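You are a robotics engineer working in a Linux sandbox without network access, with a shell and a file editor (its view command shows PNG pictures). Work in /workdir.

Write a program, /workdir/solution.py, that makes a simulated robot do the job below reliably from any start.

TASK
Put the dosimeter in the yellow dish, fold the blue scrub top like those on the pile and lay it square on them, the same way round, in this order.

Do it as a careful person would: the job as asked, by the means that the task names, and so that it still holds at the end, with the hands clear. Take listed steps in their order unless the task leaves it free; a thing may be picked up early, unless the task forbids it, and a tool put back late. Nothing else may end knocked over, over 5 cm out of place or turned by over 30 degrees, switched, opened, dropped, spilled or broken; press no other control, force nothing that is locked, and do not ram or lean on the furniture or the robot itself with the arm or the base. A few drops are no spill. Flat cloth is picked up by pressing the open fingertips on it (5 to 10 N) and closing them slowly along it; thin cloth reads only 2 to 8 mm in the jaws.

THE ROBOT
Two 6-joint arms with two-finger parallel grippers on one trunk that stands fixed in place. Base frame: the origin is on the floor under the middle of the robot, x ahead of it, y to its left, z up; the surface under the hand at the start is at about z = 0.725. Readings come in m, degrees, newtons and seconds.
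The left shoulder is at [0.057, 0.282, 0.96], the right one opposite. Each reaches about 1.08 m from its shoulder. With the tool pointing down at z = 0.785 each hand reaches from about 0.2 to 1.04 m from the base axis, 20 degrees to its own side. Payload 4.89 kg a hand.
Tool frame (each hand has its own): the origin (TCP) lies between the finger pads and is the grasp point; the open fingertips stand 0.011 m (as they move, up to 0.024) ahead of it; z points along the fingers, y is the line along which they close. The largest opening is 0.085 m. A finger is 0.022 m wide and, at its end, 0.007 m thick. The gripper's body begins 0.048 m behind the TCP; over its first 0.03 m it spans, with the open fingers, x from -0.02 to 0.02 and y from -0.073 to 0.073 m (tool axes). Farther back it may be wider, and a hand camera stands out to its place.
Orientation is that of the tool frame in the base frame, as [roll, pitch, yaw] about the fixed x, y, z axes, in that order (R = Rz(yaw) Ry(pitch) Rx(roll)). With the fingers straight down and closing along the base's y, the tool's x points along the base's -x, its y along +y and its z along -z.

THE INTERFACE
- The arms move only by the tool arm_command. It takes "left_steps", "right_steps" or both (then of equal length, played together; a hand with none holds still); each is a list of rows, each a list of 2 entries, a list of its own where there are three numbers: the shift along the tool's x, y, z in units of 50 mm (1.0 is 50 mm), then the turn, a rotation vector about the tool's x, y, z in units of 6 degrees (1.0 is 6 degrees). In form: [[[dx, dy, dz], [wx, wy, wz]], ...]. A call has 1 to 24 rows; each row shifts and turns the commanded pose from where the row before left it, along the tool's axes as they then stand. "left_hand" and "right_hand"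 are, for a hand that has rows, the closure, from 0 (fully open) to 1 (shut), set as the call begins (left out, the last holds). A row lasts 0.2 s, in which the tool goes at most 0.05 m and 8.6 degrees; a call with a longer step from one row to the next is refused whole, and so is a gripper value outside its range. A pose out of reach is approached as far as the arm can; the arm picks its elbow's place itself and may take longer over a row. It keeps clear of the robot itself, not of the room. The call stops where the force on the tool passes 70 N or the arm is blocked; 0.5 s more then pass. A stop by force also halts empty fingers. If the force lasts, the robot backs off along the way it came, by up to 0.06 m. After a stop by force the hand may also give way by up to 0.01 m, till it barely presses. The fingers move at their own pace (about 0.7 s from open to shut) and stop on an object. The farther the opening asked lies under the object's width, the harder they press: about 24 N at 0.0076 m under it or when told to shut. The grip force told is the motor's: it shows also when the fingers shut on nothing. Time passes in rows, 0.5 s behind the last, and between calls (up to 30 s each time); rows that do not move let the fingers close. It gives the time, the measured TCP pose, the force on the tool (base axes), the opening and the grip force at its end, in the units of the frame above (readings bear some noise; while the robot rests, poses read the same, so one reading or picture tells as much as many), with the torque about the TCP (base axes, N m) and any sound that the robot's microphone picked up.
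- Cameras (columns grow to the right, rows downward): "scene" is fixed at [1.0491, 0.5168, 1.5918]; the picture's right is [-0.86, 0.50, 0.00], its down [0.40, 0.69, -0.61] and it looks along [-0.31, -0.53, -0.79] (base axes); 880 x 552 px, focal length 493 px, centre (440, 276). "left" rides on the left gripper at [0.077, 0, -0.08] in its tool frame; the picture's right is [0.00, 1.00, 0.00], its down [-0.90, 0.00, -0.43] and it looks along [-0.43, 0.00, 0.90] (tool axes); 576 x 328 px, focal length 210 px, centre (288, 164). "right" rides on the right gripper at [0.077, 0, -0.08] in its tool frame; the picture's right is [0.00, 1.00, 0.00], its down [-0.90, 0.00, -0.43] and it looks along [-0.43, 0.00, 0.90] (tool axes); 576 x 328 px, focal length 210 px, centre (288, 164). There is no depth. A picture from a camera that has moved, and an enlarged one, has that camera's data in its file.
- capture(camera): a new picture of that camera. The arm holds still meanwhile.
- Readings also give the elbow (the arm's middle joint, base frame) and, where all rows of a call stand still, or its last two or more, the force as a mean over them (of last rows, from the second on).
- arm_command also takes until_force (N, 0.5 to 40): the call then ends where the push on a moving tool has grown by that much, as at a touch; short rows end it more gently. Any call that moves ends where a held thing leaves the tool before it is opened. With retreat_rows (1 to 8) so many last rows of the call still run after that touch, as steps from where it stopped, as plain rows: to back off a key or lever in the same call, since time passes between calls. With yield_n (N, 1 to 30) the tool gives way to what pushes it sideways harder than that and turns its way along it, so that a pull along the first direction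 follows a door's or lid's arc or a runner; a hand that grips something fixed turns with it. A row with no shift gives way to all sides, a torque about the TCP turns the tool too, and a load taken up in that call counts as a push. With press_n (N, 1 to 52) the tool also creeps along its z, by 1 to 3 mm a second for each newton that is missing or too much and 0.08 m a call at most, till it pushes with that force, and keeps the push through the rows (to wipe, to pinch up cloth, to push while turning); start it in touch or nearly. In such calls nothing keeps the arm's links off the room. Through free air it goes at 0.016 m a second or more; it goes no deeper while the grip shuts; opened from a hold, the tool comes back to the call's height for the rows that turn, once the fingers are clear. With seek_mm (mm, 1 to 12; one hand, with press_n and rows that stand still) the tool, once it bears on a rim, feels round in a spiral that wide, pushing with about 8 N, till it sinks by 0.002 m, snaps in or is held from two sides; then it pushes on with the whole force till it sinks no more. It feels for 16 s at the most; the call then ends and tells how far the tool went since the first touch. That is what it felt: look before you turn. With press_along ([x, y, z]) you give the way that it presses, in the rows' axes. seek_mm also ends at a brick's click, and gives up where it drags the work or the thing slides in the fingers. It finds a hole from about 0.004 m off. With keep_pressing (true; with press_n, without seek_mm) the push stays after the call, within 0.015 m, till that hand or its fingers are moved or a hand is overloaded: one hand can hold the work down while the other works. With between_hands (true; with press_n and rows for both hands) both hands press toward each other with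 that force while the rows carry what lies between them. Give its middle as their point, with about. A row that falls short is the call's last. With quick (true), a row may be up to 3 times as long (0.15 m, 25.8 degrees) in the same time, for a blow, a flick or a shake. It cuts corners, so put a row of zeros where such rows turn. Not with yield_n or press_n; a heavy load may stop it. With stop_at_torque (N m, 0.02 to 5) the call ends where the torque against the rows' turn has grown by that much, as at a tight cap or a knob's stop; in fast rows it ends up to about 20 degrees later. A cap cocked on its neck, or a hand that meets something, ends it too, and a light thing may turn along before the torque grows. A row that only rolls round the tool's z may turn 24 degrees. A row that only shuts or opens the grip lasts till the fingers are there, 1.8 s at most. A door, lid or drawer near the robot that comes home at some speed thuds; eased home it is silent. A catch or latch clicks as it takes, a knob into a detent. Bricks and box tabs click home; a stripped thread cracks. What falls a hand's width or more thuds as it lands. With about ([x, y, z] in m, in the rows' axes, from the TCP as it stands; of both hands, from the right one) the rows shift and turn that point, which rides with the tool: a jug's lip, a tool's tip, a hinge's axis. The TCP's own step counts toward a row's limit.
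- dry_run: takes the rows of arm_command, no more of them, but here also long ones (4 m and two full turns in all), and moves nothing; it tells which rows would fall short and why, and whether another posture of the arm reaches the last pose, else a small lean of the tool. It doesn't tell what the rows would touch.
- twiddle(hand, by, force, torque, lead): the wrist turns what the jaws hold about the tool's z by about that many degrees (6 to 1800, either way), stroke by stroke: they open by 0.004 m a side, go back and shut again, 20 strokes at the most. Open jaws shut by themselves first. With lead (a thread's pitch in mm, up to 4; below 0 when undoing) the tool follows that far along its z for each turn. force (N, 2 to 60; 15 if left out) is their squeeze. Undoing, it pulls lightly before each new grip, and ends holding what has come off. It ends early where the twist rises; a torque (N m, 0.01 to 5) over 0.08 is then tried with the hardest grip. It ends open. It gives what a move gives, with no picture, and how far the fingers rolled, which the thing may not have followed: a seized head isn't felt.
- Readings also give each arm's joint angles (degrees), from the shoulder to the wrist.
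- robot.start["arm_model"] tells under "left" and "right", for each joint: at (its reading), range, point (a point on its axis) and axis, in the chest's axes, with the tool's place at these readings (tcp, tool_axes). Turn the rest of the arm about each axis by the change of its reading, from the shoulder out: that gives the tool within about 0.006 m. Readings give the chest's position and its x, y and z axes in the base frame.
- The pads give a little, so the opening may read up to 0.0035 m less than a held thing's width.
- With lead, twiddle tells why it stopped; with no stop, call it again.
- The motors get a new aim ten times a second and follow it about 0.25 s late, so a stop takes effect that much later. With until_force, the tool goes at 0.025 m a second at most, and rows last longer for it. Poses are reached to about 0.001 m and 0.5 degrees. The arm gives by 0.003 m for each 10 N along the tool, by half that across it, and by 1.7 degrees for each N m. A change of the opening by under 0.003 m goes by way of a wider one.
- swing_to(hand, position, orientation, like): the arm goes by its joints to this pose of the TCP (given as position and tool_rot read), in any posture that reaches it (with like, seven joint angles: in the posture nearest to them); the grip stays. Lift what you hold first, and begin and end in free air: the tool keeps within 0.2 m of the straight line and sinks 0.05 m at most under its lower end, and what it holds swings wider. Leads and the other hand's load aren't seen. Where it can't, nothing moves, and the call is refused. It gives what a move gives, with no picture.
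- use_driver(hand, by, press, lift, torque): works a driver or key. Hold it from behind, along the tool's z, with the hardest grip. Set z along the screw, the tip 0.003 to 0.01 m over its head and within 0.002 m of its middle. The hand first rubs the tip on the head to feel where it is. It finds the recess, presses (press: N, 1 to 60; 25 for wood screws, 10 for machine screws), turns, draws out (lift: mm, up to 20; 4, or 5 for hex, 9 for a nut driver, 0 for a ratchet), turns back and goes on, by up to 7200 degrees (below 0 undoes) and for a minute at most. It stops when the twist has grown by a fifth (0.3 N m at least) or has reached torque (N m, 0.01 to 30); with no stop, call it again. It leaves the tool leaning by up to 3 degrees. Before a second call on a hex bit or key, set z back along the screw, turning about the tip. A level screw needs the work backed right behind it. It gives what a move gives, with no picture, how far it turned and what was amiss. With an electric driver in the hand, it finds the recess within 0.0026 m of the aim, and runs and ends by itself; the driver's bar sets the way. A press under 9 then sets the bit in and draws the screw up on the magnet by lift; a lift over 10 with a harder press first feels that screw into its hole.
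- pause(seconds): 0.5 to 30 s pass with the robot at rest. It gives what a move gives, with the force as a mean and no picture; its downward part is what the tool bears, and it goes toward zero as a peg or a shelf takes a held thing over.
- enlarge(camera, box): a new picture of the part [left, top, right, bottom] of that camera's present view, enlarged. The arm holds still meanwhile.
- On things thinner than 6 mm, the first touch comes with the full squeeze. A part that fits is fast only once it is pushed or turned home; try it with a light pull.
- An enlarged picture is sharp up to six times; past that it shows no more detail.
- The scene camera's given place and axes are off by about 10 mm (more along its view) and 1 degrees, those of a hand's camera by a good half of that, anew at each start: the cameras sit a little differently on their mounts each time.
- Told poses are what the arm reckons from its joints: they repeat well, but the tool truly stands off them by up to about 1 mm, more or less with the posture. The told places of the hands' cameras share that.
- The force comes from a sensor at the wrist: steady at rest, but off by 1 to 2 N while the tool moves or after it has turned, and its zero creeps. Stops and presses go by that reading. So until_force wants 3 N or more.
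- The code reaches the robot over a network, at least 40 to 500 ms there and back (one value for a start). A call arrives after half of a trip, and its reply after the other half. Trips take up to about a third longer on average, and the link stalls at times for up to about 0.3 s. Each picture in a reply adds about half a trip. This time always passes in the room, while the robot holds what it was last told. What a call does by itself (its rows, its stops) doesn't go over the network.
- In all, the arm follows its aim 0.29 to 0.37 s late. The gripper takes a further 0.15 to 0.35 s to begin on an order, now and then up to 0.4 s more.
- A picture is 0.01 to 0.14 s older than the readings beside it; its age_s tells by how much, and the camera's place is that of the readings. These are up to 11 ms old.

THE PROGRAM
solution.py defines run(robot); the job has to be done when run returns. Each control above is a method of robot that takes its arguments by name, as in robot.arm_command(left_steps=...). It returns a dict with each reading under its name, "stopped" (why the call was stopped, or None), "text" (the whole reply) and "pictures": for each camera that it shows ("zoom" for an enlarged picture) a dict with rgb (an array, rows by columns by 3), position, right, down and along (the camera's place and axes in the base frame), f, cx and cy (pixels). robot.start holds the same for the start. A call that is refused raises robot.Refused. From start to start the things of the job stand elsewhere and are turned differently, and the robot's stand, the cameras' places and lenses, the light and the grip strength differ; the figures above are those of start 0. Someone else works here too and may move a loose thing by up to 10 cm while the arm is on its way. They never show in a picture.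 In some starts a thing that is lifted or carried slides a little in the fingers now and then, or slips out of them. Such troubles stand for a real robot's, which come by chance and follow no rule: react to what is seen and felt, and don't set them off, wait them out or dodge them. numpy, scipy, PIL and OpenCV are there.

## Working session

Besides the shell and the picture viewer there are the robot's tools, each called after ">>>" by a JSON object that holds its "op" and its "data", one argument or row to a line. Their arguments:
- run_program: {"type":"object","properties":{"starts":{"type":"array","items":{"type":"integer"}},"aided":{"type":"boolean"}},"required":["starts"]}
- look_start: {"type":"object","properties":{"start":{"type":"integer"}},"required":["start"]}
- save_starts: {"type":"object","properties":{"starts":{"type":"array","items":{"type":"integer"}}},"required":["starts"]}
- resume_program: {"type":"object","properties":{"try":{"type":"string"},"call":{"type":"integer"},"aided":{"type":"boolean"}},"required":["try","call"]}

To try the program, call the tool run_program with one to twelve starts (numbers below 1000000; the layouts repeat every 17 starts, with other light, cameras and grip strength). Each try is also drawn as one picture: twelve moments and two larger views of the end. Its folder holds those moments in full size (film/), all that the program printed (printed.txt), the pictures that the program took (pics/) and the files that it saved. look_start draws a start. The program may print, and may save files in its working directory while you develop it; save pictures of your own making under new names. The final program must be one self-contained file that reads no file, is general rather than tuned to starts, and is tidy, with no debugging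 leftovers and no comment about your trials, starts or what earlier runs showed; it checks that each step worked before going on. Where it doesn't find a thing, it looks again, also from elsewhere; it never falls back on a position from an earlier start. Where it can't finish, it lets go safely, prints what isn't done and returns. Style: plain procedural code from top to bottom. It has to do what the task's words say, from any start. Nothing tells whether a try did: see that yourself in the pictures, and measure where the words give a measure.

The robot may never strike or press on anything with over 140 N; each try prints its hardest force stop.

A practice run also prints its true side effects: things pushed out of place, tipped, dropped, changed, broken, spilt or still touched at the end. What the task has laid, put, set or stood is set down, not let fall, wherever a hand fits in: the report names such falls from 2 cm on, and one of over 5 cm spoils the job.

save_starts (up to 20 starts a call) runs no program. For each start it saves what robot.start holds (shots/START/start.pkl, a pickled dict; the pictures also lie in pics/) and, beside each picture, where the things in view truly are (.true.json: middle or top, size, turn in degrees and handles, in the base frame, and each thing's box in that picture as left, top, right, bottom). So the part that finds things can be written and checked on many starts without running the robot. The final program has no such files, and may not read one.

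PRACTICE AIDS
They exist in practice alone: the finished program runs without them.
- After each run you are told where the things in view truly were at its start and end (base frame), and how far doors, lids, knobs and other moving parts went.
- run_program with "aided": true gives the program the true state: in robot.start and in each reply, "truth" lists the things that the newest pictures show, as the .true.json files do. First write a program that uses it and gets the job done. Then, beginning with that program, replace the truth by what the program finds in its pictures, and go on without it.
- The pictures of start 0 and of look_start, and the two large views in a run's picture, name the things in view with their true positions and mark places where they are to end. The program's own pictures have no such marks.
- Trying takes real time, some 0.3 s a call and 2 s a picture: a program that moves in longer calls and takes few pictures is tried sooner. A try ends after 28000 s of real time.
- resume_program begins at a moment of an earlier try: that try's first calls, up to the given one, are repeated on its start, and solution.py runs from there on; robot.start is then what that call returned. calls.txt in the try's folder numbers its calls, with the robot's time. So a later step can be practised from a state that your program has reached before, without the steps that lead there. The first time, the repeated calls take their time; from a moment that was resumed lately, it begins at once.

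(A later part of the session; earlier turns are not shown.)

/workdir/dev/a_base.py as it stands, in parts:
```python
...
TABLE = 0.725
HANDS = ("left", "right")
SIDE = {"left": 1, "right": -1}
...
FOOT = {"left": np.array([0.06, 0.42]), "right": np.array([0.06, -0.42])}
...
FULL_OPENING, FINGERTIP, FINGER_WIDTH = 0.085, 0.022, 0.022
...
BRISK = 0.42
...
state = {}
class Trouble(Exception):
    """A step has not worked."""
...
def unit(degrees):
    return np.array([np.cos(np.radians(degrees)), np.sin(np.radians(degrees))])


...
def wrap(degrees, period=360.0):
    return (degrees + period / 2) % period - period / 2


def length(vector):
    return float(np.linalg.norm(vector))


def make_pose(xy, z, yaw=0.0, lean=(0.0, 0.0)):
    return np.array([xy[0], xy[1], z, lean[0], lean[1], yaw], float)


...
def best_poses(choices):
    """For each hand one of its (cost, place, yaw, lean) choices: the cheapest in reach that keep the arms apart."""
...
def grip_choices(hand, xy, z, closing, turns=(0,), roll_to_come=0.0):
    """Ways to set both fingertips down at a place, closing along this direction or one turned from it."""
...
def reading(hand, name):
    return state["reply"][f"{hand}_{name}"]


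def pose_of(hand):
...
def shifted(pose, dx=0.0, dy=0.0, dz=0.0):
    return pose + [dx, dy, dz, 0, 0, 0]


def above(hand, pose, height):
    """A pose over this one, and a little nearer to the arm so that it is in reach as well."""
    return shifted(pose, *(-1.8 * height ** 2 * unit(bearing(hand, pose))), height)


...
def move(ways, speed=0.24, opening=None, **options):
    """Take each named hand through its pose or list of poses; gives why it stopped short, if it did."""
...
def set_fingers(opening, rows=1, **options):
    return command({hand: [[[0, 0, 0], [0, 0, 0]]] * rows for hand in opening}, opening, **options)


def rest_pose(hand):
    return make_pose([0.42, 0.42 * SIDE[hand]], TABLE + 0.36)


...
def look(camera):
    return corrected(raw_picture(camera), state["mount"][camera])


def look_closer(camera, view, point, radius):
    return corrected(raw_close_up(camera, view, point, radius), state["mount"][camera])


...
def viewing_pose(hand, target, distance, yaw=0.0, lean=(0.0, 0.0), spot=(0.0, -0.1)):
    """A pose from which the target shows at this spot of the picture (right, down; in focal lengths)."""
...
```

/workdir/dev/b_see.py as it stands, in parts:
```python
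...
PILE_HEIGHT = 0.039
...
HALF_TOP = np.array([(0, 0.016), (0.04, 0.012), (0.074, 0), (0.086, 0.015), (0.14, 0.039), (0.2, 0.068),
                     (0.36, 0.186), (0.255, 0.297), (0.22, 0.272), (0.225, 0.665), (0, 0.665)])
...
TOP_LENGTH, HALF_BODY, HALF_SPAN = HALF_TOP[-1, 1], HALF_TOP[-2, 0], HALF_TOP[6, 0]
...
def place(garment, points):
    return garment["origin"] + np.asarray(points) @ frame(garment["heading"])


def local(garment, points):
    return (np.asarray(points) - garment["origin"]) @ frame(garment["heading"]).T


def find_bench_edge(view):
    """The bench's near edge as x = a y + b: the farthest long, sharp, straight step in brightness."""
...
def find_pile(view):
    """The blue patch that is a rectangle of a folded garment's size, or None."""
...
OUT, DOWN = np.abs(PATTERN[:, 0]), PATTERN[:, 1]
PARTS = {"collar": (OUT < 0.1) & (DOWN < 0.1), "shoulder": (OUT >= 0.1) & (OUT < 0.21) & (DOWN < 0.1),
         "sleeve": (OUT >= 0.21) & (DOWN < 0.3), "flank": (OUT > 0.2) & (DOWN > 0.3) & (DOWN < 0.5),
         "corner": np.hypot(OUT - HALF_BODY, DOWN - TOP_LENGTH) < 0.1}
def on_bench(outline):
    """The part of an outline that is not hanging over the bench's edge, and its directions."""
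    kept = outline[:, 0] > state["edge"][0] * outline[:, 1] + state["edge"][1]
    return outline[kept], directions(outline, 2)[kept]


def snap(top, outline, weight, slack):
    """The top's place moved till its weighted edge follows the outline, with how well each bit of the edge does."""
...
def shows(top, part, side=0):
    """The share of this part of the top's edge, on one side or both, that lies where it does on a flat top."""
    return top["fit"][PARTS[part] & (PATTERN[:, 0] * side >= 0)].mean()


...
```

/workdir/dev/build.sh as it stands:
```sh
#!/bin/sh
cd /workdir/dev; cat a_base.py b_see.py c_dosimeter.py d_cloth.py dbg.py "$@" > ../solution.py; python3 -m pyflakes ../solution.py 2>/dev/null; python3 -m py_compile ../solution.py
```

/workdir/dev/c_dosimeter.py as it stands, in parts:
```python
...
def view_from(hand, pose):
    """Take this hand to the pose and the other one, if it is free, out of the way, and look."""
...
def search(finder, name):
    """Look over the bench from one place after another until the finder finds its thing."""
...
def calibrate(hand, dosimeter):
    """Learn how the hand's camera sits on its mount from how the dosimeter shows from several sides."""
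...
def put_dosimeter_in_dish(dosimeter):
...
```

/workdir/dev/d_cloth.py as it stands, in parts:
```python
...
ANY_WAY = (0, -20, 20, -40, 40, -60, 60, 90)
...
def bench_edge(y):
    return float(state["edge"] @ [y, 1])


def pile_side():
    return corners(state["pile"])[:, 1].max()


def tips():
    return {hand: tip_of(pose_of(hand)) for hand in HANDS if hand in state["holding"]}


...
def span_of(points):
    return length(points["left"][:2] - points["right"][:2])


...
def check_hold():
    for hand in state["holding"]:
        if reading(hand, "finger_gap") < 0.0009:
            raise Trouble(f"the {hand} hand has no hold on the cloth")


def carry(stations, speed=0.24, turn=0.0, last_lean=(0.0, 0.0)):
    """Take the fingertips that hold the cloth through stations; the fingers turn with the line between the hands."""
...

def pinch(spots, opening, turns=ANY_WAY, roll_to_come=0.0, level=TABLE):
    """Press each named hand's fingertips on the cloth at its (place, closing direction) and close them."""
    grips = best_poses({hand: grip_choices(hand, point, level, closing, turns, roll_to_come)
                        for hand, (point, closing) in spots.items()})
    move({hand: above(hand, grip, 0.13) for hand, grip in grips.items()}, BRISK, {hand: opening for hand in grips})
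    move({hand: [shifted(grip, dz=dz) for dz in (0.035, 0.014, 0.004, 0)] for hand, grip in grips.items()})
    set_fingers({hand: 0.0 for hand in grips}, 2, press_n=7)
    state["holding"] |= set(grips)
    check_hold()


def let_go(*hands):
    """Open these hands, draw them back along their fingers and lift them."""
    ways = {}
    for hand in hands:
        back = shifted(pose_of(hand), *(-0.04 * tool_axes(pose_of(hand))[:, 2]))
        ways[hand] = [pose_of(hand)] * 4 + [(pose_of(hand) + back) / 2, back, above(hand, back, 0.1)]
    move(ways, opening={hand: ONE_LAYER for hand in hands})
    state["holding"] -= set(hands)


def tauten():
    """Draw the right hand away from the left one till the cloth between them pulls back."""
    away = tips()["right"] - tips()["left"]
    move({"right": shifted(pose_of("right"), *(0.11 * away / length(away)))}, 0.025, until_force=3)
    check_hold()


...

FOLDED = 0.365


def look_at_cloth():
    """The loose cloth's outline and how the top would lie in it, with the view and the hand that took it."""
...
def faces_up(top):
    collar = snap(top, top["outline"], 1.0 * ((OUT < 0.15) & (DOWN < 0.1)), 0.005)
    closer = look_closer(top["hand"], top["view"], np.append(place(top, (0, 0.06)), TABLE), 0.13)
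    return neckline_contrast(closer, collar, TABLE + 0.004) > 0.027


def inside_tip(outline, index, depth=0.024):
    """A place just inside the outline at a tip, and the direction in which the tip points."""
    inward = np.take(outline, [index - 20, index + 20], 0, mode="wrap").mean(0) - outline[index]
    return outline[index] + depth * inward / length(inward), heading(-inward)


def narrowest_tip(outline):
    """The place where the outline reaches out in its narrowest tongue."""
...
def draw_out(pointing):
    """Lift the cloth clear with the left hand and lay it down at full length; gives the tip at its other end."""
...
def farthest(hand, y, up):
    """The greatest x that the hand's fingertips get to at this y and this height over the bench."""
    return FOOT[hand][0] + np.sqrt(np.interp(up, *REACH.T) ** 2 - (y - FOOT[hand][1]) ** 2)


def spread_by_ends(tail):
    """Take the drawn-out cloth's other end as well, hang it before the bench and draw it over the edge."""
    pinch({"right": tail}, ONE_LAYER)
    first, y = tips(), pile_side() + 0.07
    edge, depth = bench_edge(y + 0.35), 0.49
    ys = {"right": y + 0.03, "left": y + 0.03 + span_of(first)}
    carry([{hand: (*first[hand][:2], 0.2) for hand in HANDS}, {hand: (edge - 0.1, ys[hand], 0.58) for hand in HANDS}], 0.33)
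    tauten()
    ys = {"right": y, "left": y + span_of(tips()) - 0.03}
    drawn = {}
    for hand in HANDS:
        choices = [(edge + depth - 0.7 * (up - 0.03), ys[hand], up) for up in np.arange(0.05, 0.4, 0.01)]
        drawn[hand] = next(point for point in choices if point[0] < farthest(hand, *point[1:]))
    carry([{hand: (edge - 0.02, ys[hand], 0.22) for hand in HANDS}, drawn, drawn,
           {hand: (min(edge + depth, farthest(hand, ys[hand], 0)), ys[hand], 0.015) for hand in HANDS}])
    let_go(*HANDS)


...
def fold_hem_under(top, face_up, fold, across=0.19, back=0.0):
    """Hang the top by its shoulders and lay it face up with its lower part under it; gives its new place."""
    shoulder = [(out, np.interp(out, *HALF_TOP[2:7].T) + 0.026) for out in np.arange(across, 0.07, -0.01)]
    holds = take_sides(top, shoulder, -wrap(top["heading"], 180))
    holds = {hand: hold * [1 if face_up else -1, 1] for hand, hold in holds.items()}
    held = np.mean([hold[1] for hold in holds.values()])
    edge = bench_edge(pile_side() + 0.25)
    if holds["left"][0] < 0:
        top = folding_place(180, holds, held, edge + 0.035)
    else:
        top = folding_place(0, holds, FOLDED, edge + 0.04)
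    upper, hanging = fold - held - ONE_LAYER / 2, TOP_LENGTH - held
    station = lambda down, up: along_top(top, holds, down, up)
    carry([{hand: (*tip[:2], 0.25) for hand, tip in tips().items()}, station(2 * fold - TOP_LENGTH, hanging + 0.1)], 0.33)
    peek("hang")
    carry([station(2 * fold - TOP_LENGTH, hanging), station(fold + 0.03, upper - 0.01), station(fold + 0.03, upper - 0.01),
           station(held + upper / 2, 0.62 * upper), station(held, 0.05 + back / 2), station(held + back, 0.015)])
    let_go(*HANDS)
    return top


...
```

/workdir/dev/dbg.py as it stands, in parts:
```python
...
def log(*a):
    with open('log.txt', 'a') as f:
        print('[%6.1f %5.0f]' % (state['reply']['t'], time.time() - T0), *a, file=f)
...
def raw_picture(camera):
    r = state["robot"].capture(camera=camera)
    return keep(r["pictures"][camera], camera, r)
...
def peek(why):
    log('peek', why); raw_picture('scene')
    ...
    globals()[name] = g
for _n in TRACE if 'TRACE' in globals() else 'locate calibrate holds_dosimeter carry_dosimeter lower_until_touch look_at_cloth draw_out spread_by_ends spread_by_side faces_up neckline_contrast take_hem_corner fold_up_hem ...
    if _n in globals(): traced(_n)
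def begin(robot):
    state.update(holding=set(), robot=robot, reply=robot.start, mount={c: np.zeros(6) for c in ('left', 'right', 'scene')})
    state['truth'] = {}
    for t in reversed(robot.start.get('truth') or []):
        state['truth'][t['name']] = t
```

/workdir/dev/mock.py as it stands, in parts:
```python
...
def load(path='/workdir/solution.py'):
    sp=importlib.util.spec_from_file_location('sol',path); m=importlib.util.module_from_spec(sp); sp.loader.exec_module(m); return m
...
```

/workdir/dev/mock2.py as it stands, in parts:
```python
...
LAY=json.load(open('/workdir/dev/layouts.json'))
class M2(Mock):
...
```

View /workdir/pics/s.png

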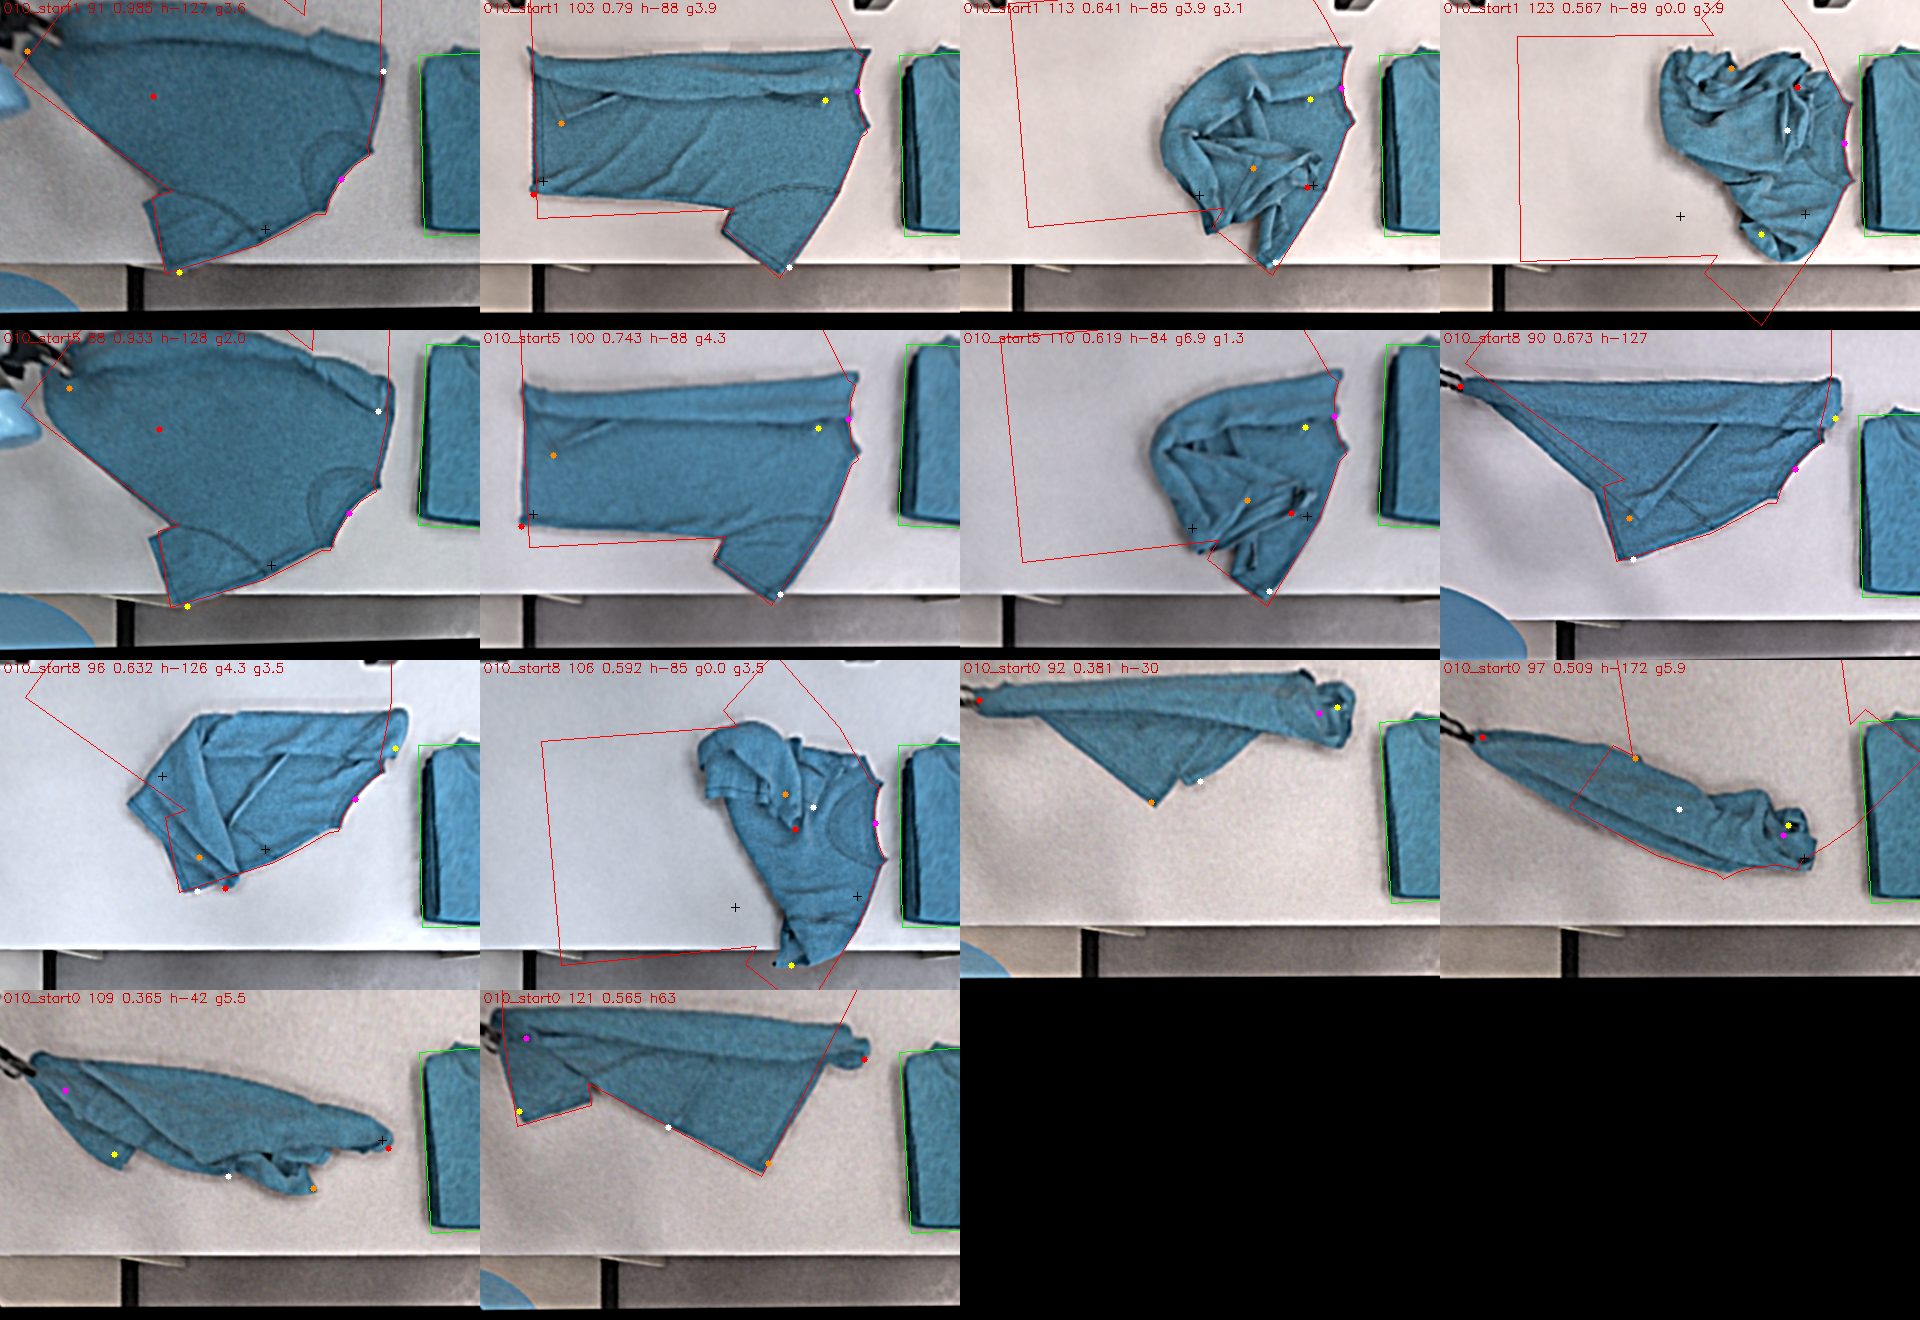

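```bash
cd /workdir; cp dev/d_cloth.py dev/old3_d_cloth.txt; cat dev/old2_d_cloth.txt | sed -n '/def drag_on/,/def take_hem/p' | head -50
python3 - <<'E'
s=open('/workdir/dev/d_cloth.py').read()
a=s.index('def pinch(spots'); b=s.index('def let_go')
s=s[:a]+'''def pinch(spots, opening, turns=ANY_WAY, roll_to_come=0.0, level=TABLE, force=7, stages=1):
    """Press each named hand's fingertips on the cloth at its (place, closing direction) and close them."""
    level -= 0.012 * (opening / FULL_OPENING) ** 3
    grips = best_poses({hand: grip_choices(hand, point, level, closing, turns, roll_to_come)
                        for hand, (point, closing) in spots.items()})
    move({hand: above(hand, grip, 0.13) for hand, grip in grips.items()}, BRISK, {hand: opening for hand in grips})
    move({hand: [shifted(grip, dz=dz) for dz in (0.035, 0.014, 0.004, 0)] for hand, grip in grips.items()})
    for width in np.linspace(opening, 0, stages + 1)[1:]:
        set_fingers({hand: width for hand in grips}, 2, press_n=force)
    state["holding"] |= set(grips)
    check_hold()


'''+s[b:]
a=s.index('def spread_by_ends')
s=s[:a]+'''def drag_over_edge(span, depth):
    """Hang the cloth before the bench, stretched between the hands, and draw this much of it over the edge."""
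    y = pile_side() + 0.07
    edge = bench_edge(y + 0.35)
    ys = {"right": y + 0.03, "left": y + 0.03 + span}
    carry([{hand: (*tip[:2], 0.2) for hand, tip in tips().items()}, {hand: (edge - 0.1, ys[hand], 0.6) for hand in HANDS}], 0.33)
    tauten()
    ys = {"right": y, "left": y + span_of(tips()) - 0.03}
    drawn = {}
    for hand in HANDS:
        choices = [(edge + depth - 0.7 * (up - 0.03), ys[hand], up) for up in np.arange(0.05, 0.4, 0.01)]
        drawn[hand] = next(point for point in choices if point[0] < farthest(hand, *point[1:]))
    carry([{hand: (edge - 0.02, ys[hand], 0.22) for hand in HANDS}, drawn, drawn,
           {hand: (min(edge + depth, farthest(hand, ys[hand], 0) - 0.02), ys[hand], 0.015) for hand in HANDS}])


def depth_inside(outline, point):
    return cv2.pointPolygonTest((outline * 1000).astype(np.float32), point * 1000, True) / 1000


def first_on_cloth(top, hand, line):
    """The first of these places on the top that lies well on the cloth and within the hand's reach."""
    for hold, point in zip(line, place(top, line)):
        if depth_inside(top["outline"], point) > 0.017 and length(point - FOOT[hand]) < 1.0 and point[0] > bench_edge(point[1]) + 0.02:
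            return np.array(hold)
    raise Trouble(f"the {hand} hand finds no place to take the top")


def shoulder_hold(top, hand, side):
    outs = np.arange(state["across"], 0.08, -0.01)
    return first_on_cloth(top, hand, [(side * out, np.interp(out, *HALF_TOP[2:7].T) + inside)
                                      for out in outs for inside in (0.016, 0.022, 0.028, 0.034)])


def fold_hem_under(hold, span):
    """Hang the top by its shoulders and lay it face up with its lower part under it; gives its new place."""
    y = max(pile_side() + 0.04, -0.08)
    top = {"origin": np.array([bench_edge(y + 0.2) - 0.02, y + 0.2]), "heading": 180}

    def station(down, up):
        left = place(top, (hold[0], down))
        x = min(left[0], farthest("right", left[1] - span, up))
        return {"left": (x, left[1], up), "right": (x, left[1] - span, up)}

    hanging, upper = HANGING_LENGTH - hold[1], FOLDED - hold[1]
    carry([{hand: (*tip[:2], 0.25) for hand, tip in tips().items()}, station(-0.07, hanging + 0.07)], 0.33)
    tauten()
    span = span_of(tips()) - state["slack"]
    peek("hang")
    carry([station(-0.02, hanging - 0.1), station(state["drag"], hanging - 0.15), station(FOLDED + 0.06, upper - 0.02)])
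    peek("bottom")
    carry([station(FOLDED + 0.04, upper - 0.05), station(FOLDED - 0.04, upper - 0.07), station(hold[1] + 0.05, 0.035), station(hold[1] + 0.005, 0.015)])
    let_go(*HANDS)
    return top


def refit(top, weight):
    """The top where it truly lies, near this place."""
    seen = look_at_cloth()
    return snap(dict(seen, origin=top["origin"], heading=top["heading"]), seen["outline"], weight, 0.014)


def folded_length(top, across):
    """How far down from the neck the cloth reaches between these two places across the top."""
    points = local(top, top["outline"])
    points = points[(points[:, 0] > min(across)) & (points[:, 0] < max(across)) & (points[:, 1] > 0.29)]
    return float(np.median(points[:, 1])) if len(points) else 0.0


def lay_on_pile(top, folded, opening, force, stages):
    """Take the top along one of its fold lines, and lay it on the pile with both sides folded under."""
    pile = state["pile"]
    half = pile["width"] / 2
    downs = {"left": folded - 0.028, "right": 0.105}
    pinch({hand: (place(top, (half + 0.01, down)), top["heading"] + 90) for hand, down in downs.items()}, opening,
          (0, -15, 15, -30, 30, -45, 45), 190, TABLE + 0.002, force, stages)
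    peek("pinched")

    def station(along, up):
        return {hand: (*place(pile, (along - half, down + (pile["length"] - folded) / 2)), PILE_HEIGHT + up)
                for hand, down in downs.items()}

    flank, end = half + 0.01 + HALF_BODY - opening / 2, 2 * half + 0.01 - opening / 2
    carry([{hand: (x, y + 0.05, 0.12) for hand, (x, y, _) in tips().items()},
           {hand: (x, y + 0.12, 0.3) for hand, (x, y, _) in tips().items()},
           {hand: (x, y + 0.12, flank + 0.22) for hand, (x, y, _) in tips().items()},
           station(0.23, flank + 0.18)])
    peek("hang")
    carry([station(0.23, flank + 0.14), station(0.09, flank + 0.06), station(0.035, flank), station(-0.025, flank - 0.06)], 0.2)
    peek("bottom")
    carry([station(-0.02, flank - 0.085), station(0.02, end - 0.025), station(end / 2, end / 2), station(end - 0.04, 0.045), station(end, 0.022)], 0.2,
          last_lean=45 * unit(pile["heading"] - 90))
    peek("laid")
    let_go(*HANDS)
'''
s=s.replace('FOLDED = 0.365\n','FOLDED, HANGING_LENGTH = 0.36, 0.685\n')
open('/workdir/dev/d_cloth.py','w').write(s)
s=open('/workdir/dev/b_see.py').read()
s=s.replace('kept = outline[:, 0] > state["edge"][0] * outline[:, 1] + state["edge"][1]\n','kept = outline[:, 0] > state["edge"][0] * outline[:, 1] + state["edge"][1] - 0.035\n')
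open('/workdir/dev/b_see.py','w').write(s)
s=open('/workdir/dev/dbg.py').read()
s=s.replace("spread_by_ends spread_by_side","drag_over_edge fold_hem_under refit shoulder_hold")
open('/workdir/dev/dbg.py','w').write(s)
E
cat > dev/e9.py <<'E'

def look_at_pile():
    middle = np.append(place(state['pile'], (0, 0.18)), TABLE + PILE_HEIGHT)
    return view_from('right', viewing_pose('right', middle, 0.5, 0, (-8, 0), (0, -0.12)))
def side_views():
    middle = np.append(place(state['pile'], (0, 0.18)), TABLE + PILE_HEIGHT)
    look_closer('right', look_at_pile(), middle, 0.25); look_closer('scene', look('scene'), middle, 0.25)
    log('FINAL', state['truth'].get('blue scrub top'))
def truth_says(top):
    t = state['truth'].get('blue scrub top')
    if not t: return None
    c = local(top, np.array(t['own_corners'])[:, :2]); n = local(top, t['neck'][:2])
    log('truth local', c.tolist() and np.round(c, 3).tolist(), n)
    return length(n - [0, 0.016]) < 0.07, c[2, 0] < c[3, 0]
def flat_side(top):
    ok = top['score'] > 0.55 and -175 < top['heading'] < -65 and shows(top, 'shoulder', -1) > 0.4
    log('flat_side', ok, {p: round(shows(top, p, -1), 2) for p in PARTS})
    t = truth_says(top)
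    return ok and (t is None or t[0])
def face(top):
    f = faces_up(top); t = truth_says(top)
    return f if t is None else t[1]
def get_shoulders(tip):
    for attempt in range(2):
        pinch({'left': tip}, 0.036)
        pinch({'right': draw_out(tip[1])}, 0.036)
        drag_over_edge(span_of(tips()), 0.45)
        let_go('left')
        top = look_at_cloth()
        if flat_side(top):
            break
        let_go('right')
        tip = inside_tip(top['outline'], np.argmin(top['outline'][:, 0]))
    else:
        raise Trouble('not spread')
    span = None
    if not face(top):
        let_go('right')
        holds = {'right': shoulder_hold(top, 'right', -1),
                 'left': first_on_cloth(top, 'left', [(-out, down) for down in np.arange(0.64, 0.4, -0.01) for out in np.arange(0.32, 0.15, -0.01)])}
        pinch({hand: (place(top, hold), top['heading'] + 90 * (hand == 'left')) for hand, hold in holds.items()}, 0.034)
        drag_over_edge(span_of(tips()) - 0.02, 0.52)
        let_go('left')
        top = look_at_cloth()
        flat_side(top)
        span = 2 * state['across'] - 0.03
    hold = shoulder_hold(top, 'left', -1)
    pinch({'left': (place(top, hold), top['heading'])}, 0.034)
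    return hold, span or span_of(tips()) - 0.02, attempt
def pinch_test(top, uv, opening, force, stages):
    p = place(top, uv)
    try:
        pinch({'left': (p, top['heading'] + 90)}, opening, level=TABLE + 0.002, force=force, stages=stages)
        g = reading('left', 'finger_gap')
        move({'left': shifted(pose_of('left'), dz=0.05)})
        log('PINCHTEST', uv, opening, force, stages, g, reading('left', 'finger_gap'))
        raw_picture('left')
    except Trouble as e:
        log('PINCHTEST', uv, opening, force, stages, e)
    state['holding'] = set()
    move({'left': [pose_of('left')] * 4 + [shifted(pose_of('left'), dz=0.08)]}, opening={'left': 0.06})
def job(robot):
    f = robot.start['pictures']['scene']['f']
    (across1, across2), (drag1, drag2), tests, final = VAR.get(f, VAR[0])
    log('variant', f, VAR.get(f))
    state['pile'] = search(find_pile, 'pile')
    dosimeter = calibrate('right', calibrate('left', None))
    put_dosimeter_in_dish(dosimeter)
    state['pile'] = find_pile(look_at_pile())
    state['edge'] = np.array([0, 0.6])
    state['cloth'] = True
    state['edge'] = find_bench_edge(view_from('left', make_pose([0.58, pile_side() + 0.42], TABLE + 0.5, 0, (3, 0))))
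    state.update(across=across1, drag=drag1, slack=0.015)
    hold, span, late = get_shoulders(narrowest_tip(look_at_cloth()['outline']))
    planned = fold_hem_under(hold, span)
    top = refit(planned, 1.0 * (OUT < 0.2) * (DOWN < 0.1)); truth_says(top); folded_length(top, (-0.14, 0.14))
    if not late:
        for uv, test in zip([(-0.09, 0.29), (0.06, 0.27), (-0.06, 0.19)], tests):
            pinch_test(top, uv, *test)
        top = refit(top, 1.0 * (OUT < 0.2) * (DOWN < 0.1))
        state.update(across=across2, drag=drag2, slack=0.008)
        holds = {hand: shoulder_hold(top, hand, -SIDE[hand]) for hand in HANDS}
        pinch({hand: (place(top, hold), top['heading']) for hand, hold in holds.items()}, 0.034)
        planned = fold_hem_under(holds['left'], span_of(tips()) - 0.01)
        top = refit(planned, 1.0 * (OUT < 0.2) * (DOWN < 0.1)); truth_says(top)
    if abs(wrap(top['heading'] - 180)) > 8: top.update(planned)
    look_closer('left', top['view'], np.append(place(top, (0, 0.18)), TABLE), 0.25)
    lay_on_pile(top, float(np.clip(folded_length(top, (0.08, 0.18)), 0.3, 0.42)), *final)
    side_views()
def run(robot):
    begin(robot)
    try:
        job(robot)
    except Exception:
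        log(traceback.format_exc())
        print(traceback.format_exc()[-100:])
A, B, C, D, E, F, G, H, I = (0.085, 7, 1), (0.085, 7, 4), (0.06, 7, 1), (0.06, 7, 3), (0.085, 20, 1), (0.06, 20, 1), (0.06, 3, 3), (0.046, 20, 1), (0.06, 38, 1)
VAR = {0: ((0.2, 0.2), (0.31, 0.31), [A, D, H], B),
       492.7: ((0.2, 0.17), (0.31, 0.28), [A, D, H], B),
       532.3: ((0.17, 0.2), (0.28, 0.31), [B, F, I], A),
       510.0: ((0.23, 0.2), (0.31, 0.28), [C, E, G], (0.07, 10, 3)),
       543.9: ((0.2, 0.23), (0.34, 0.31), [I, B, C], E),
       562.7: ((0.18, 0.185), (0.26, 0.3), [G, H, E], B),
       512.5: ((0.215, 0.15), (0.3, 0.3), [F, A, D], (0.07, 15, 2))}
E
cat > dev/mock3.py <<'E'
"""reach test of the cloth actions over the layouts"""
import sys; args=sys.argv[1:]; sys.argv=sys.argv[:1]
exec(open('/workdir/dev/mock2.py').read())
import traceback,warnings; warnings.simplefilter('ignore')
for st in args or range(17):
    l=LAY[str(st)]; l.setdefault('dos',[0.7,l['c'][1]+.25]); l.setdefault('dish',[0.7,l['c'][1]-.25]); l.setdefault('top',[0.85,l['c'][1]+.58])
    m=load(); rb=M2(m,int(st)); m.begin(rb); rb.dos=np.array([5,5.])
    S=m.state; S['edge']=np.array([0,l['xe']]); S['pile']={'origin':np.array(l['c'])+0.18*m.unit(l['yaw']),'heading':l['yaw'],'width':.28,'length':.36}
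    ps=m.pile_side(); xe=l['xe']; print('== layout',st,'xe',xe,'ps %.2f'%ps)
    def T(name,f,hold=None):
        try: return f()
        except Exception as e:
            tb=sys.exc_info()[2]
            while tb.tb_next: tb=tb.tb_next
            print({h:w[0][1] for h,w in tb.tb_frame.f_locals.get('within',{}).items() if w})
            print('  FAIL',name,repr(e) if isinstance(e,m.Trouble) else traceback.format_exc(), [x.lineno for x in traceback.extract_tb(sys.exc_info()[2])][2:4]); S['holding']=set(hold or [])
    def home(): m.move({'left':m.make_pose([xe,ps+.42],1.265),'right':m.rest_pose('right')},.4)
    def mk(h,o):
        D={'heading':h,'origin':np.array(o),'score':1,'fit':np.ones(len(m.PATTERN)),'hand':'left'}; D['outline']=m.place(D,m.PATTERN); return D
    queue=[mk(-110,[xe+.1,ps+.08]),mk(-130.,[xe+.2,ps+.13]),mk(-90.,[xe+.3,ps+.02])]
    lac=m.look_at_cloth
    def fake():
        r=lac(); return dict(queue.pop(0),view=r['view'])
    m.look_at_cloth=fake; m.face=lambda t:False; m.truth_says=lambda t:None
    S.update(across=.2,drag=.31,slack=.1)
    tt=m.tauten; m.tauten=lambda:None
    S['slack']=0
    r=T('shoulders',lambda:m.get_shoulders((np.array([xe+.2,ps+.4]),90)))
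    top=T('hem',lambda:m.fold_hem_under(r[0],.4))
    home(); top['outline']=m.place(top,m.PATTERN)
    for uv in [(-0.09, 0.29), (0.06, 0.27)]: T('test',lambda:m.pinch_test(top,uv,.085,7,2))
    home()
    holds = {hand: m.shoulder_hold(top, hand, -m.SIDE[hand]) for hand in m.HANDS}
    T('p2',lambda:m.pinch({hand: (m.place(top, hold), top['heading']) for hand, hold in holds.items()}, 0.034))
    T('hem2',lambda:m.fold_hem_under(r[0],.4))
    home()
    T('lay',lambda:m.lay_on_pile(top,.365,.085,7,3))
    T('views',m.side_views)
    print('  t',rb.r['t'])
E
sh dev/build.sh e9.py; python3 dev/mock3.py 0 1 12 16 10 6 2>&1 | cut -c1-400; grep -n "call" /tmp/mk/log.txt | cut -c1-200 | tail -50
```

```text
def drag_on(y, depths, taut):
    """Hang the cloth before the bench, with the right hand at this y, and draw so much of it over the edge.

    Gives where each hand would have ended if it reached that far.
    """
    edge, first = bench_edge(y), tips()
    ys = {"right": y + 0.05 * taut, "left": y + 0.05 * taut + span_of(first)}
    carry([{hand: (*first[hand][:2], 0.2) for hand in HANDS}, {hand: (edge - 0.1, ys[hand], 0.58) for hand in HANDS}], 0.33)
    if taut:
        tauten()
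    peek("hang")
    ys = {"right": y, "left": y + span_of(tips()) - 0.008 * taut}
    ends = {hand: np.array([edge + depths[hand], ys[hand]]) for hand in HANDS}
    drawn = {}
    for hand in HANDS:
        arc = [(edge + depths[hand] * ahead, ys[hand], depths[hand] * up) for ahead, up in map(unit, range(10, 90, 2))]
        drawn[hand] = next(point for point in arc if length(point[:2] - FOOT[hand]) < np.interp(point[2], *REACH.T))
    landing = {"left": (*ends["left"], 0.015), "right": (ends["right"][0], max(y, pile_side() + 0.07), 0.015)}
    for hand, (x, across, z) in landing.items():
        landing[hand] = (min(x, FOOT[hand][0] + np.sqrt(REACH[0, 1] ** 2 - (across - FOOT[hand][1]) ** 2)), across, z)
    carry([{hand: (edge - 0.02, ys[hand], 0.24) for hand in HANDS}, drawn, drawn, landing])
    return ends


def spread_by_ends(tail):
    """Take the drawn-out cloth's other end as well and lay it out; gives where the left hand's hold would lie."""
    pinch({"right": tail}, ONE_LAYER)
    ends = drag_on(min(pile_side() + 0.05, 0.6 - bench_edge(0.2)), {"left": 0.46, "right": 0.46}, True)
    let_go("right")
    return ends["left"]


def spread_by_side(top, held):
    """Take the shoulder on the held side as well, and turn the top over so that its other side lies flat."""
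    pinch({"right": (place(top, (-0.17, 0.076)), top["heading"] + 90)}, ONE_LAYER, turn_to_come=-90 - top["heading"])
    drag_on(pile_side() + 0.11, {"left": 0.28 - held[0], "right": 0.43}, True)
    let_go(*HANDS)


def take_hem_corner(top):
== layout 0 xe 0.61 ps -0.07
  t 178.0000000000002
== layout 1 xe 0.61 ps -0.06
  t 177.2000000000002
== layout 12 xe 0.56 ps 0.06
  t 171.6000000000001
== layout 16 xe 0.56 ps 0.07
  t 174.40000000000012
== layout 10 xe 0.61 ps -0.00
  t 174.80000000000013
== layout 6 xe 0.61 ps -0.06
  t 177.2000000000002
727:[  44.6     1] call19 9r 2.8s r [0.932, -0.009, 0.9, 22, 10, -9] F[0.0, 0.0, 0.0] g0.0320  
731:[  47.2     1] call20 8r 2.6s r [0.685, 0.248, 0.879, 23, -8, -20] F[0.0, 0.0, 0.0] g0.0340 l [0.993, 0.627, 0.879, 19, 23, 50] F[0.0, 0.0, 0.0] g0.0340 {'quick': True} 
732:[  49.4     1] call21 6r 2.2s r [0.706, 0.27, 0.749, 23, -8, -20] F[0.0, 0.0, 0.0] g0.0340 l [1.023, 0.634, 0.749, 19, 23, 50] F[0.0, 0.0, 0.0] g0.0340  
733:[  50.8     1] call22 2r 1.4s r [0.706, 0.27, 0.749, 23, -8, -20] F[0.0, 0.0, 0.0] g0.0040 l [1.023, 0.634, 0.749, 19, 23, 50] F[0.0, 0.0, 0.0] g0.0040 {'press_n': 7} 
736:[  55.0     2] call23 16r 4.2s l [0.51, 0.509, 1.347, 0, 0, 90] F[0.0, 0.0, 0.0] g0.0040 r [0.508, 0.038, 1.348, 4, 4, 20] F[0.0, 0.0, 0.0] g0.0040 {'quick': True} 
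737:[  60.8     2] call24 24r 5.8s l [1.066, 0.449, 0.824, 28, 1, 82] F[0.0, 0.0, 0.0] g0.0040 r [0.999, 0.004, 0.888, 34, 15, 12] F[0.0, 0.0, 0.0] g0.0040  
738:[  62.4     2] call25 3r 1.6s l [1.056, 0.449, 0.761, 24, 1, 78] F[0.0, 0.0, 0.0] g0.0040 r [0.963, 0.005, 0.764, 22, 10, 8] F[0.0, 0.0, 0.0] g0.0040  
740:[  65.2     2] call26 9r 2.8s l [1.021, 0.448, 0.898, 24, 1, 78] F[0.0, 0.0, 0.0] g0.0320  
742:[  67.6     2] call27 7r 2.4s l [0.63, 0.359, 1.265, 9, 0, 0] F[0.0, 0.0, 0.0] g0.0850 {'quick': True} 
749:[  69.8     2] call29 6r 2.2s l [0.684, 0.064, 0.876, 0, 0, 0] F[0.0, 0.0, 0.0] g0.0340 {'quick': True} 
750:[  72.0     2] call30 6r 2.2s l [0.71, 0.049, 0.746, 0, 0, 0] F[0.0, 0.0, 0.0] g0.0340  
751:[  73.4     2] call31 2r 1.4s l [0.71, 0.049, 0.746, 0, 0, 0] F[0.0, 0.0, 0.0] g0.0040 {'press_n': 7} 
754:[  77.6     3] call32 16r 4.2s l [0.52, 0.379, 1.412, 0, 0, -81] F[0.0, 0.0, 0.0] g0.0040 r [0.517, -0.024, 1.412, 9, 8, -73] F[0.0, 0.0, 0.0] g0.0040 {'quick': True} 
757:[  82.2     3] call34 18r 4.6s l [1.003, 0.38, 0.997, 18, -1, -81] F[0.0, 0.0, 0.0] g0.0040 r [0.998, -0.026, 0.993, 33, 14, -73] F[0.0, 0.0, 0.0] g0.0040  
760:[  85.6     3] call36 12r 3.4s l [0.685, 0.379, 0.762, 0, 0, -81] F[0.0, 0.0, 0.0] g0.0040 r [0.685, -0.021, 0.762, 0, 0, -73] F[0.0, 0.0, 0.0] g0.0040  
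761:[  88.4     3] call37 9r 2.8s l [0.667, 0.38, 0.902, 0, 0, -81] F[0.0, 0.0, 0.0] g0.0320 r [0.67, -0.03, 0.902, 0, 0, -73] F[0.0, 0.0, 0.0] g0.0320  
763:[  90.8     3] call38 7r 2.4s l [0.61, 0.359, 1.265, 0, 0, 0] F[0.0, 0.0, 0.0] g0.0320 r [0.42, -0.42, 1.085, 0, 0, 0] F[0.0, 0.0, 0.0] g0.0320 {'quick': True} 
765:[  93.0     3] call39 6r 2.2s l [0.85, 0.275, 0.867, 0, 0, 0] F[0.0, 0.0, 0.0] g0.0850 {'quick': True} 
766:[  95.2     3] call40 6r 2.2s l [0.88, 0.269, 0.737, 0, 0, 0] F[0.0, 0.0, 0.0] g0.0850  
767:[  96.6     3] call41 2r 1.4s l [0.88, 0.269, 0.737, 0, 0, 0] F[0.0, 0.0, 0.0] g0.0425 {'press_n': 7} 
768:[  98.0     3] call42 2r 1.4s l [0.88, 0.269, 0.737, 0, 0, 0] F[0.0, 0.0, 0.0] g0.0040 {'press_n': 7} 
770:[  99.4     3] call43 2r 1.4s l [0.88, 0.269, 0.787, 0, 0, 0] F[0.0, 0.0, 0.0] g0.0040  
773:[ 101.6     3] call45 6r 2.2s l [0.88, 0.269, 0.867, 0, 0, 0] F[0.0, 0.0, 0.0] g0.0600  
775:[ 103.0     3] call46 2r 1.4s l [0.832, 0.13, 0.867, 0, 0, 0] F[0.0, 0.0, 0.0] g0.0850 {'quick': True} 
776:[ 105.2     3] call47 6r 2.2s l [0.86, 0.119, 0.737, 0, 0, 0] F[0.0, 0.0, 0.0] g0.0850  
777:[ 106.6     3] call48 2r 1.4s l [0.86, 0.119, 0.737, 0, 0, 0] F[0.0, 0.0, 0.0] g0.0425 {'press_n': 7} 
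778:[ 108.0     3] call49 2r 1.4s l [0.86, 0.119, 0.737, 0, 0, 0] F[0.0, 0.0, 0.0] g0.0040 {'press_n': 7} 
780:[ 109.4     3] call50 2r 1.4s l [0.86, 0.119, 0.787, 0, 0, 0] F[0.0, 0.0, 0.0] g0.0040  
783:[ 111.6     3] call52 6r 2.2s l [0.86, 0.119, 0.867, 0, 0, 0] F[0.0, 0.0, 0.0] g0.0600  
784:[ 114.0     3] call53 7r 2.4s l [0.61, 0.359, 1.265, 0, 0, 0] F[0.0, 0.0, 0.0] g0.0600 r [0.42, -0.42, 1.085, 0, 0, 0] F[0.0, 0.0, 0.0] g0.0320 {'quick': True} 
790:[ 116.2     3] call54 6r 2.2s l [0.65, 0.381, 0.876, 0, 0, -90] F[0.0, 0.0, 0.0] g0.0340 r [0.654, -0.037, 0.876, 0, 0, 90] F[0.0, 0.0, 0.0] g0.0340 {'quick': True} 
791:[ 118.4     3] call55 6r 2.2s l [0.68, 0.379, 0.746, 0, 0, -90] F[0.0, 0.0, 0.0] g0.0340 r [0.68, -0.021, 0.746, 0, 0, 90] F[0.0, 0.0, 0.0] g0.0340  
792:[ 119.8     3] call56 2r 1.4s l [0.68, 0.379, 0.746, 0, 0, -90] F[0.0, 0.0, 0.0] g0.0040 r [0.68, -0.021, 0.746, 0, 0, 90] F[0.0, 0.0, 0.0] g0.0040 {'press_n': 7} 
795:[ 123.4     3] call57 13r 3.6s l [0.52, 0.379, 1.412, 0, 0, -90] F[0.0, 0.0, 0.0] g0.0040 r [0.517, -0.024, 1.413, 9, 8, 90] F[0.0, 0.0, 0.0] g0.0040 {'quick': True} 
798:[ 128.0     4] call59 18r 4.6s l [1.003, 0.38, 0.996, 18, -1, -90] F[0.0, 0.0, 0.0] g0.0040 r [0.998, -0.026, 0.995, 33, 14, 90] F[0.0, 0.0, 0.0] g0.0040  
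801:[ 131.4     4] call61 12r 3.4s l [0.685, 0.379, 0.762, 0, 0, -90] F[0.0, 0.0, 0.0] g0.0040 r [0.685, -0.021, 0.762, 0, 0, 90] F[0.0, 0.0, 0.0] g0.0040  
802:[ 134.2     4] call62 9r 2.8s l [0.667, 0.38, 0.902, 0, 0, -90] F[0.0, 0.0, 0.0] g0.0320 r [0.67, -0.03, 0.902, 0, 0, 90] F[0.0, 0.0, 0.0] g0.0320  
804:[ 136.6     4] call63 7r 2.4s l [0.61, 0.359, 1.265, 0, 0, 0] F[0.0, 0.0, 0.0] g0.0320 r [0.42, -0.42, 1.085, 0, 0, 0] F[0.0, 0.0, 0.0] g0.0320 {'quick': True} 
807:[ 140.0     4] call64 12r 3.4s l [0.895, 0.042, 0.869, 12, 0, -180] F[0.0, 0.0, 0.0] g0.0850 r [0.666, 0.012, 0.869, 12, 0, 0] F[0.0, 0.0, 0.0] g0.0850 {'quick': True} 
808:[ 142.2     4] call65 6r 2.2s l [0.922, 0.029, 0.739, 12, 0, -180] F[0.0, 0.0, 0.0] g0.0850 r [0.69, 0.029, 0.739, 12, 0, 0] F[0.0, 0.0, 0.0] g0.0850  
809:[ 143.6     4] call66 2r 1.4s l [0.922, 0.029, 0.739, 12, 0, -180] F[0.0, 0.0, 0.0] g0.0567 r [0.69, 0.029, 0.739, 12, 0, 0] F[0.0, 0.0, 0.0] g0.0567 {'press_n': 7} 
810:[ 145.0     4] call67 2r 1.4s l [0.922, 0.029, 0.739, 12, 0, -180] F[0.0, 0.0, 0.0] g0.0283 r [0.69, 0.029, 0.739, 12, 0, 0] F[0.0, 0.0, 0.0] g0.0283 {'press_n': 7} 
811:[ 146.4     4] call68 2r 1.4s l [0.922, 0.029, 0.739, 12, 0, -180] F[0.0, 0.0, 0.0] g0.0040 r [0.69, 0.029, 0.739, 12, 0, 0] F[0.0, 0.0, 0.0] g0.0040 {'press_n': 7} 
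815:[ 152.2     4] call70 24r 5.8s l [0.917, 0.165, 1.294, 32, -51, -180] F[0.0, 0.0, 0.0] g0.0040 r [0.687, 0.142, 1.301, 22, 20, 0] F[0.0, 0.0, 0.0] g0.0040  
816:[ 158.0     4] call71 24r 5.8s l [0.774, 0.097, 1.3, 21, -9, -70] F[0.0, 0.0, 0.0] g0.0040 r [0.848, -0.125, 1.297, 29, 11, 110] F[0.0, 0.0, 0.0] g0.0040  
817:[ 162.6     4] call72 18r 4.6s l [0.703, -0.121, 1.3, 23, -19, 3] F[0.0, 0.0, 0.0] g0.0040 r [0.933, -0.132, 1.293, 31, 51, 183] F[0.0, 0.0, 0.0] g0.0040  
820:[ 167.2     5] call74 18r 4.6s l [0.714, -0.37, 1.056, 31, -37, 3] F[0.0, 0.0, 0.0] g0.0040 r [0.951, -0.371, 1.06, 12, 1, 153] F[0.0, 0.0, 0.0] g0.0040  
823:[ 171.0     5] call76 14r 3.8s l [0.709, -0.095, 0.802, 2, -45, 3] F[0.0, 0.0, 0.0] g0.0040 r [0.935, -0.092, 0.81, 17, -19, 153] F[0.0, 0.0, 0.0] g0.0040  
826:[ 173.8     5] call78 9r 2.8s l [0.693, -0.056, 0.93, 2, -45, 3] F[0.0, 0.0, 0.0] g0.0320 r [0.907, -0.085, 0.946, 17, -19, 153] F[0.0, 0.0, 0.0] g0.0320  
828:[ 177.2     5] call79 12r 3.4s l [0.42, 0.42, 1.085, 0, 0, 0] F[0.0, 0.0, 0.0] g0.0850 r [0.788, -0.224, 1.158, 0, 2, 0] F[0.0, 0.0, 0.0] g0.0850 {'quick': True} 
```

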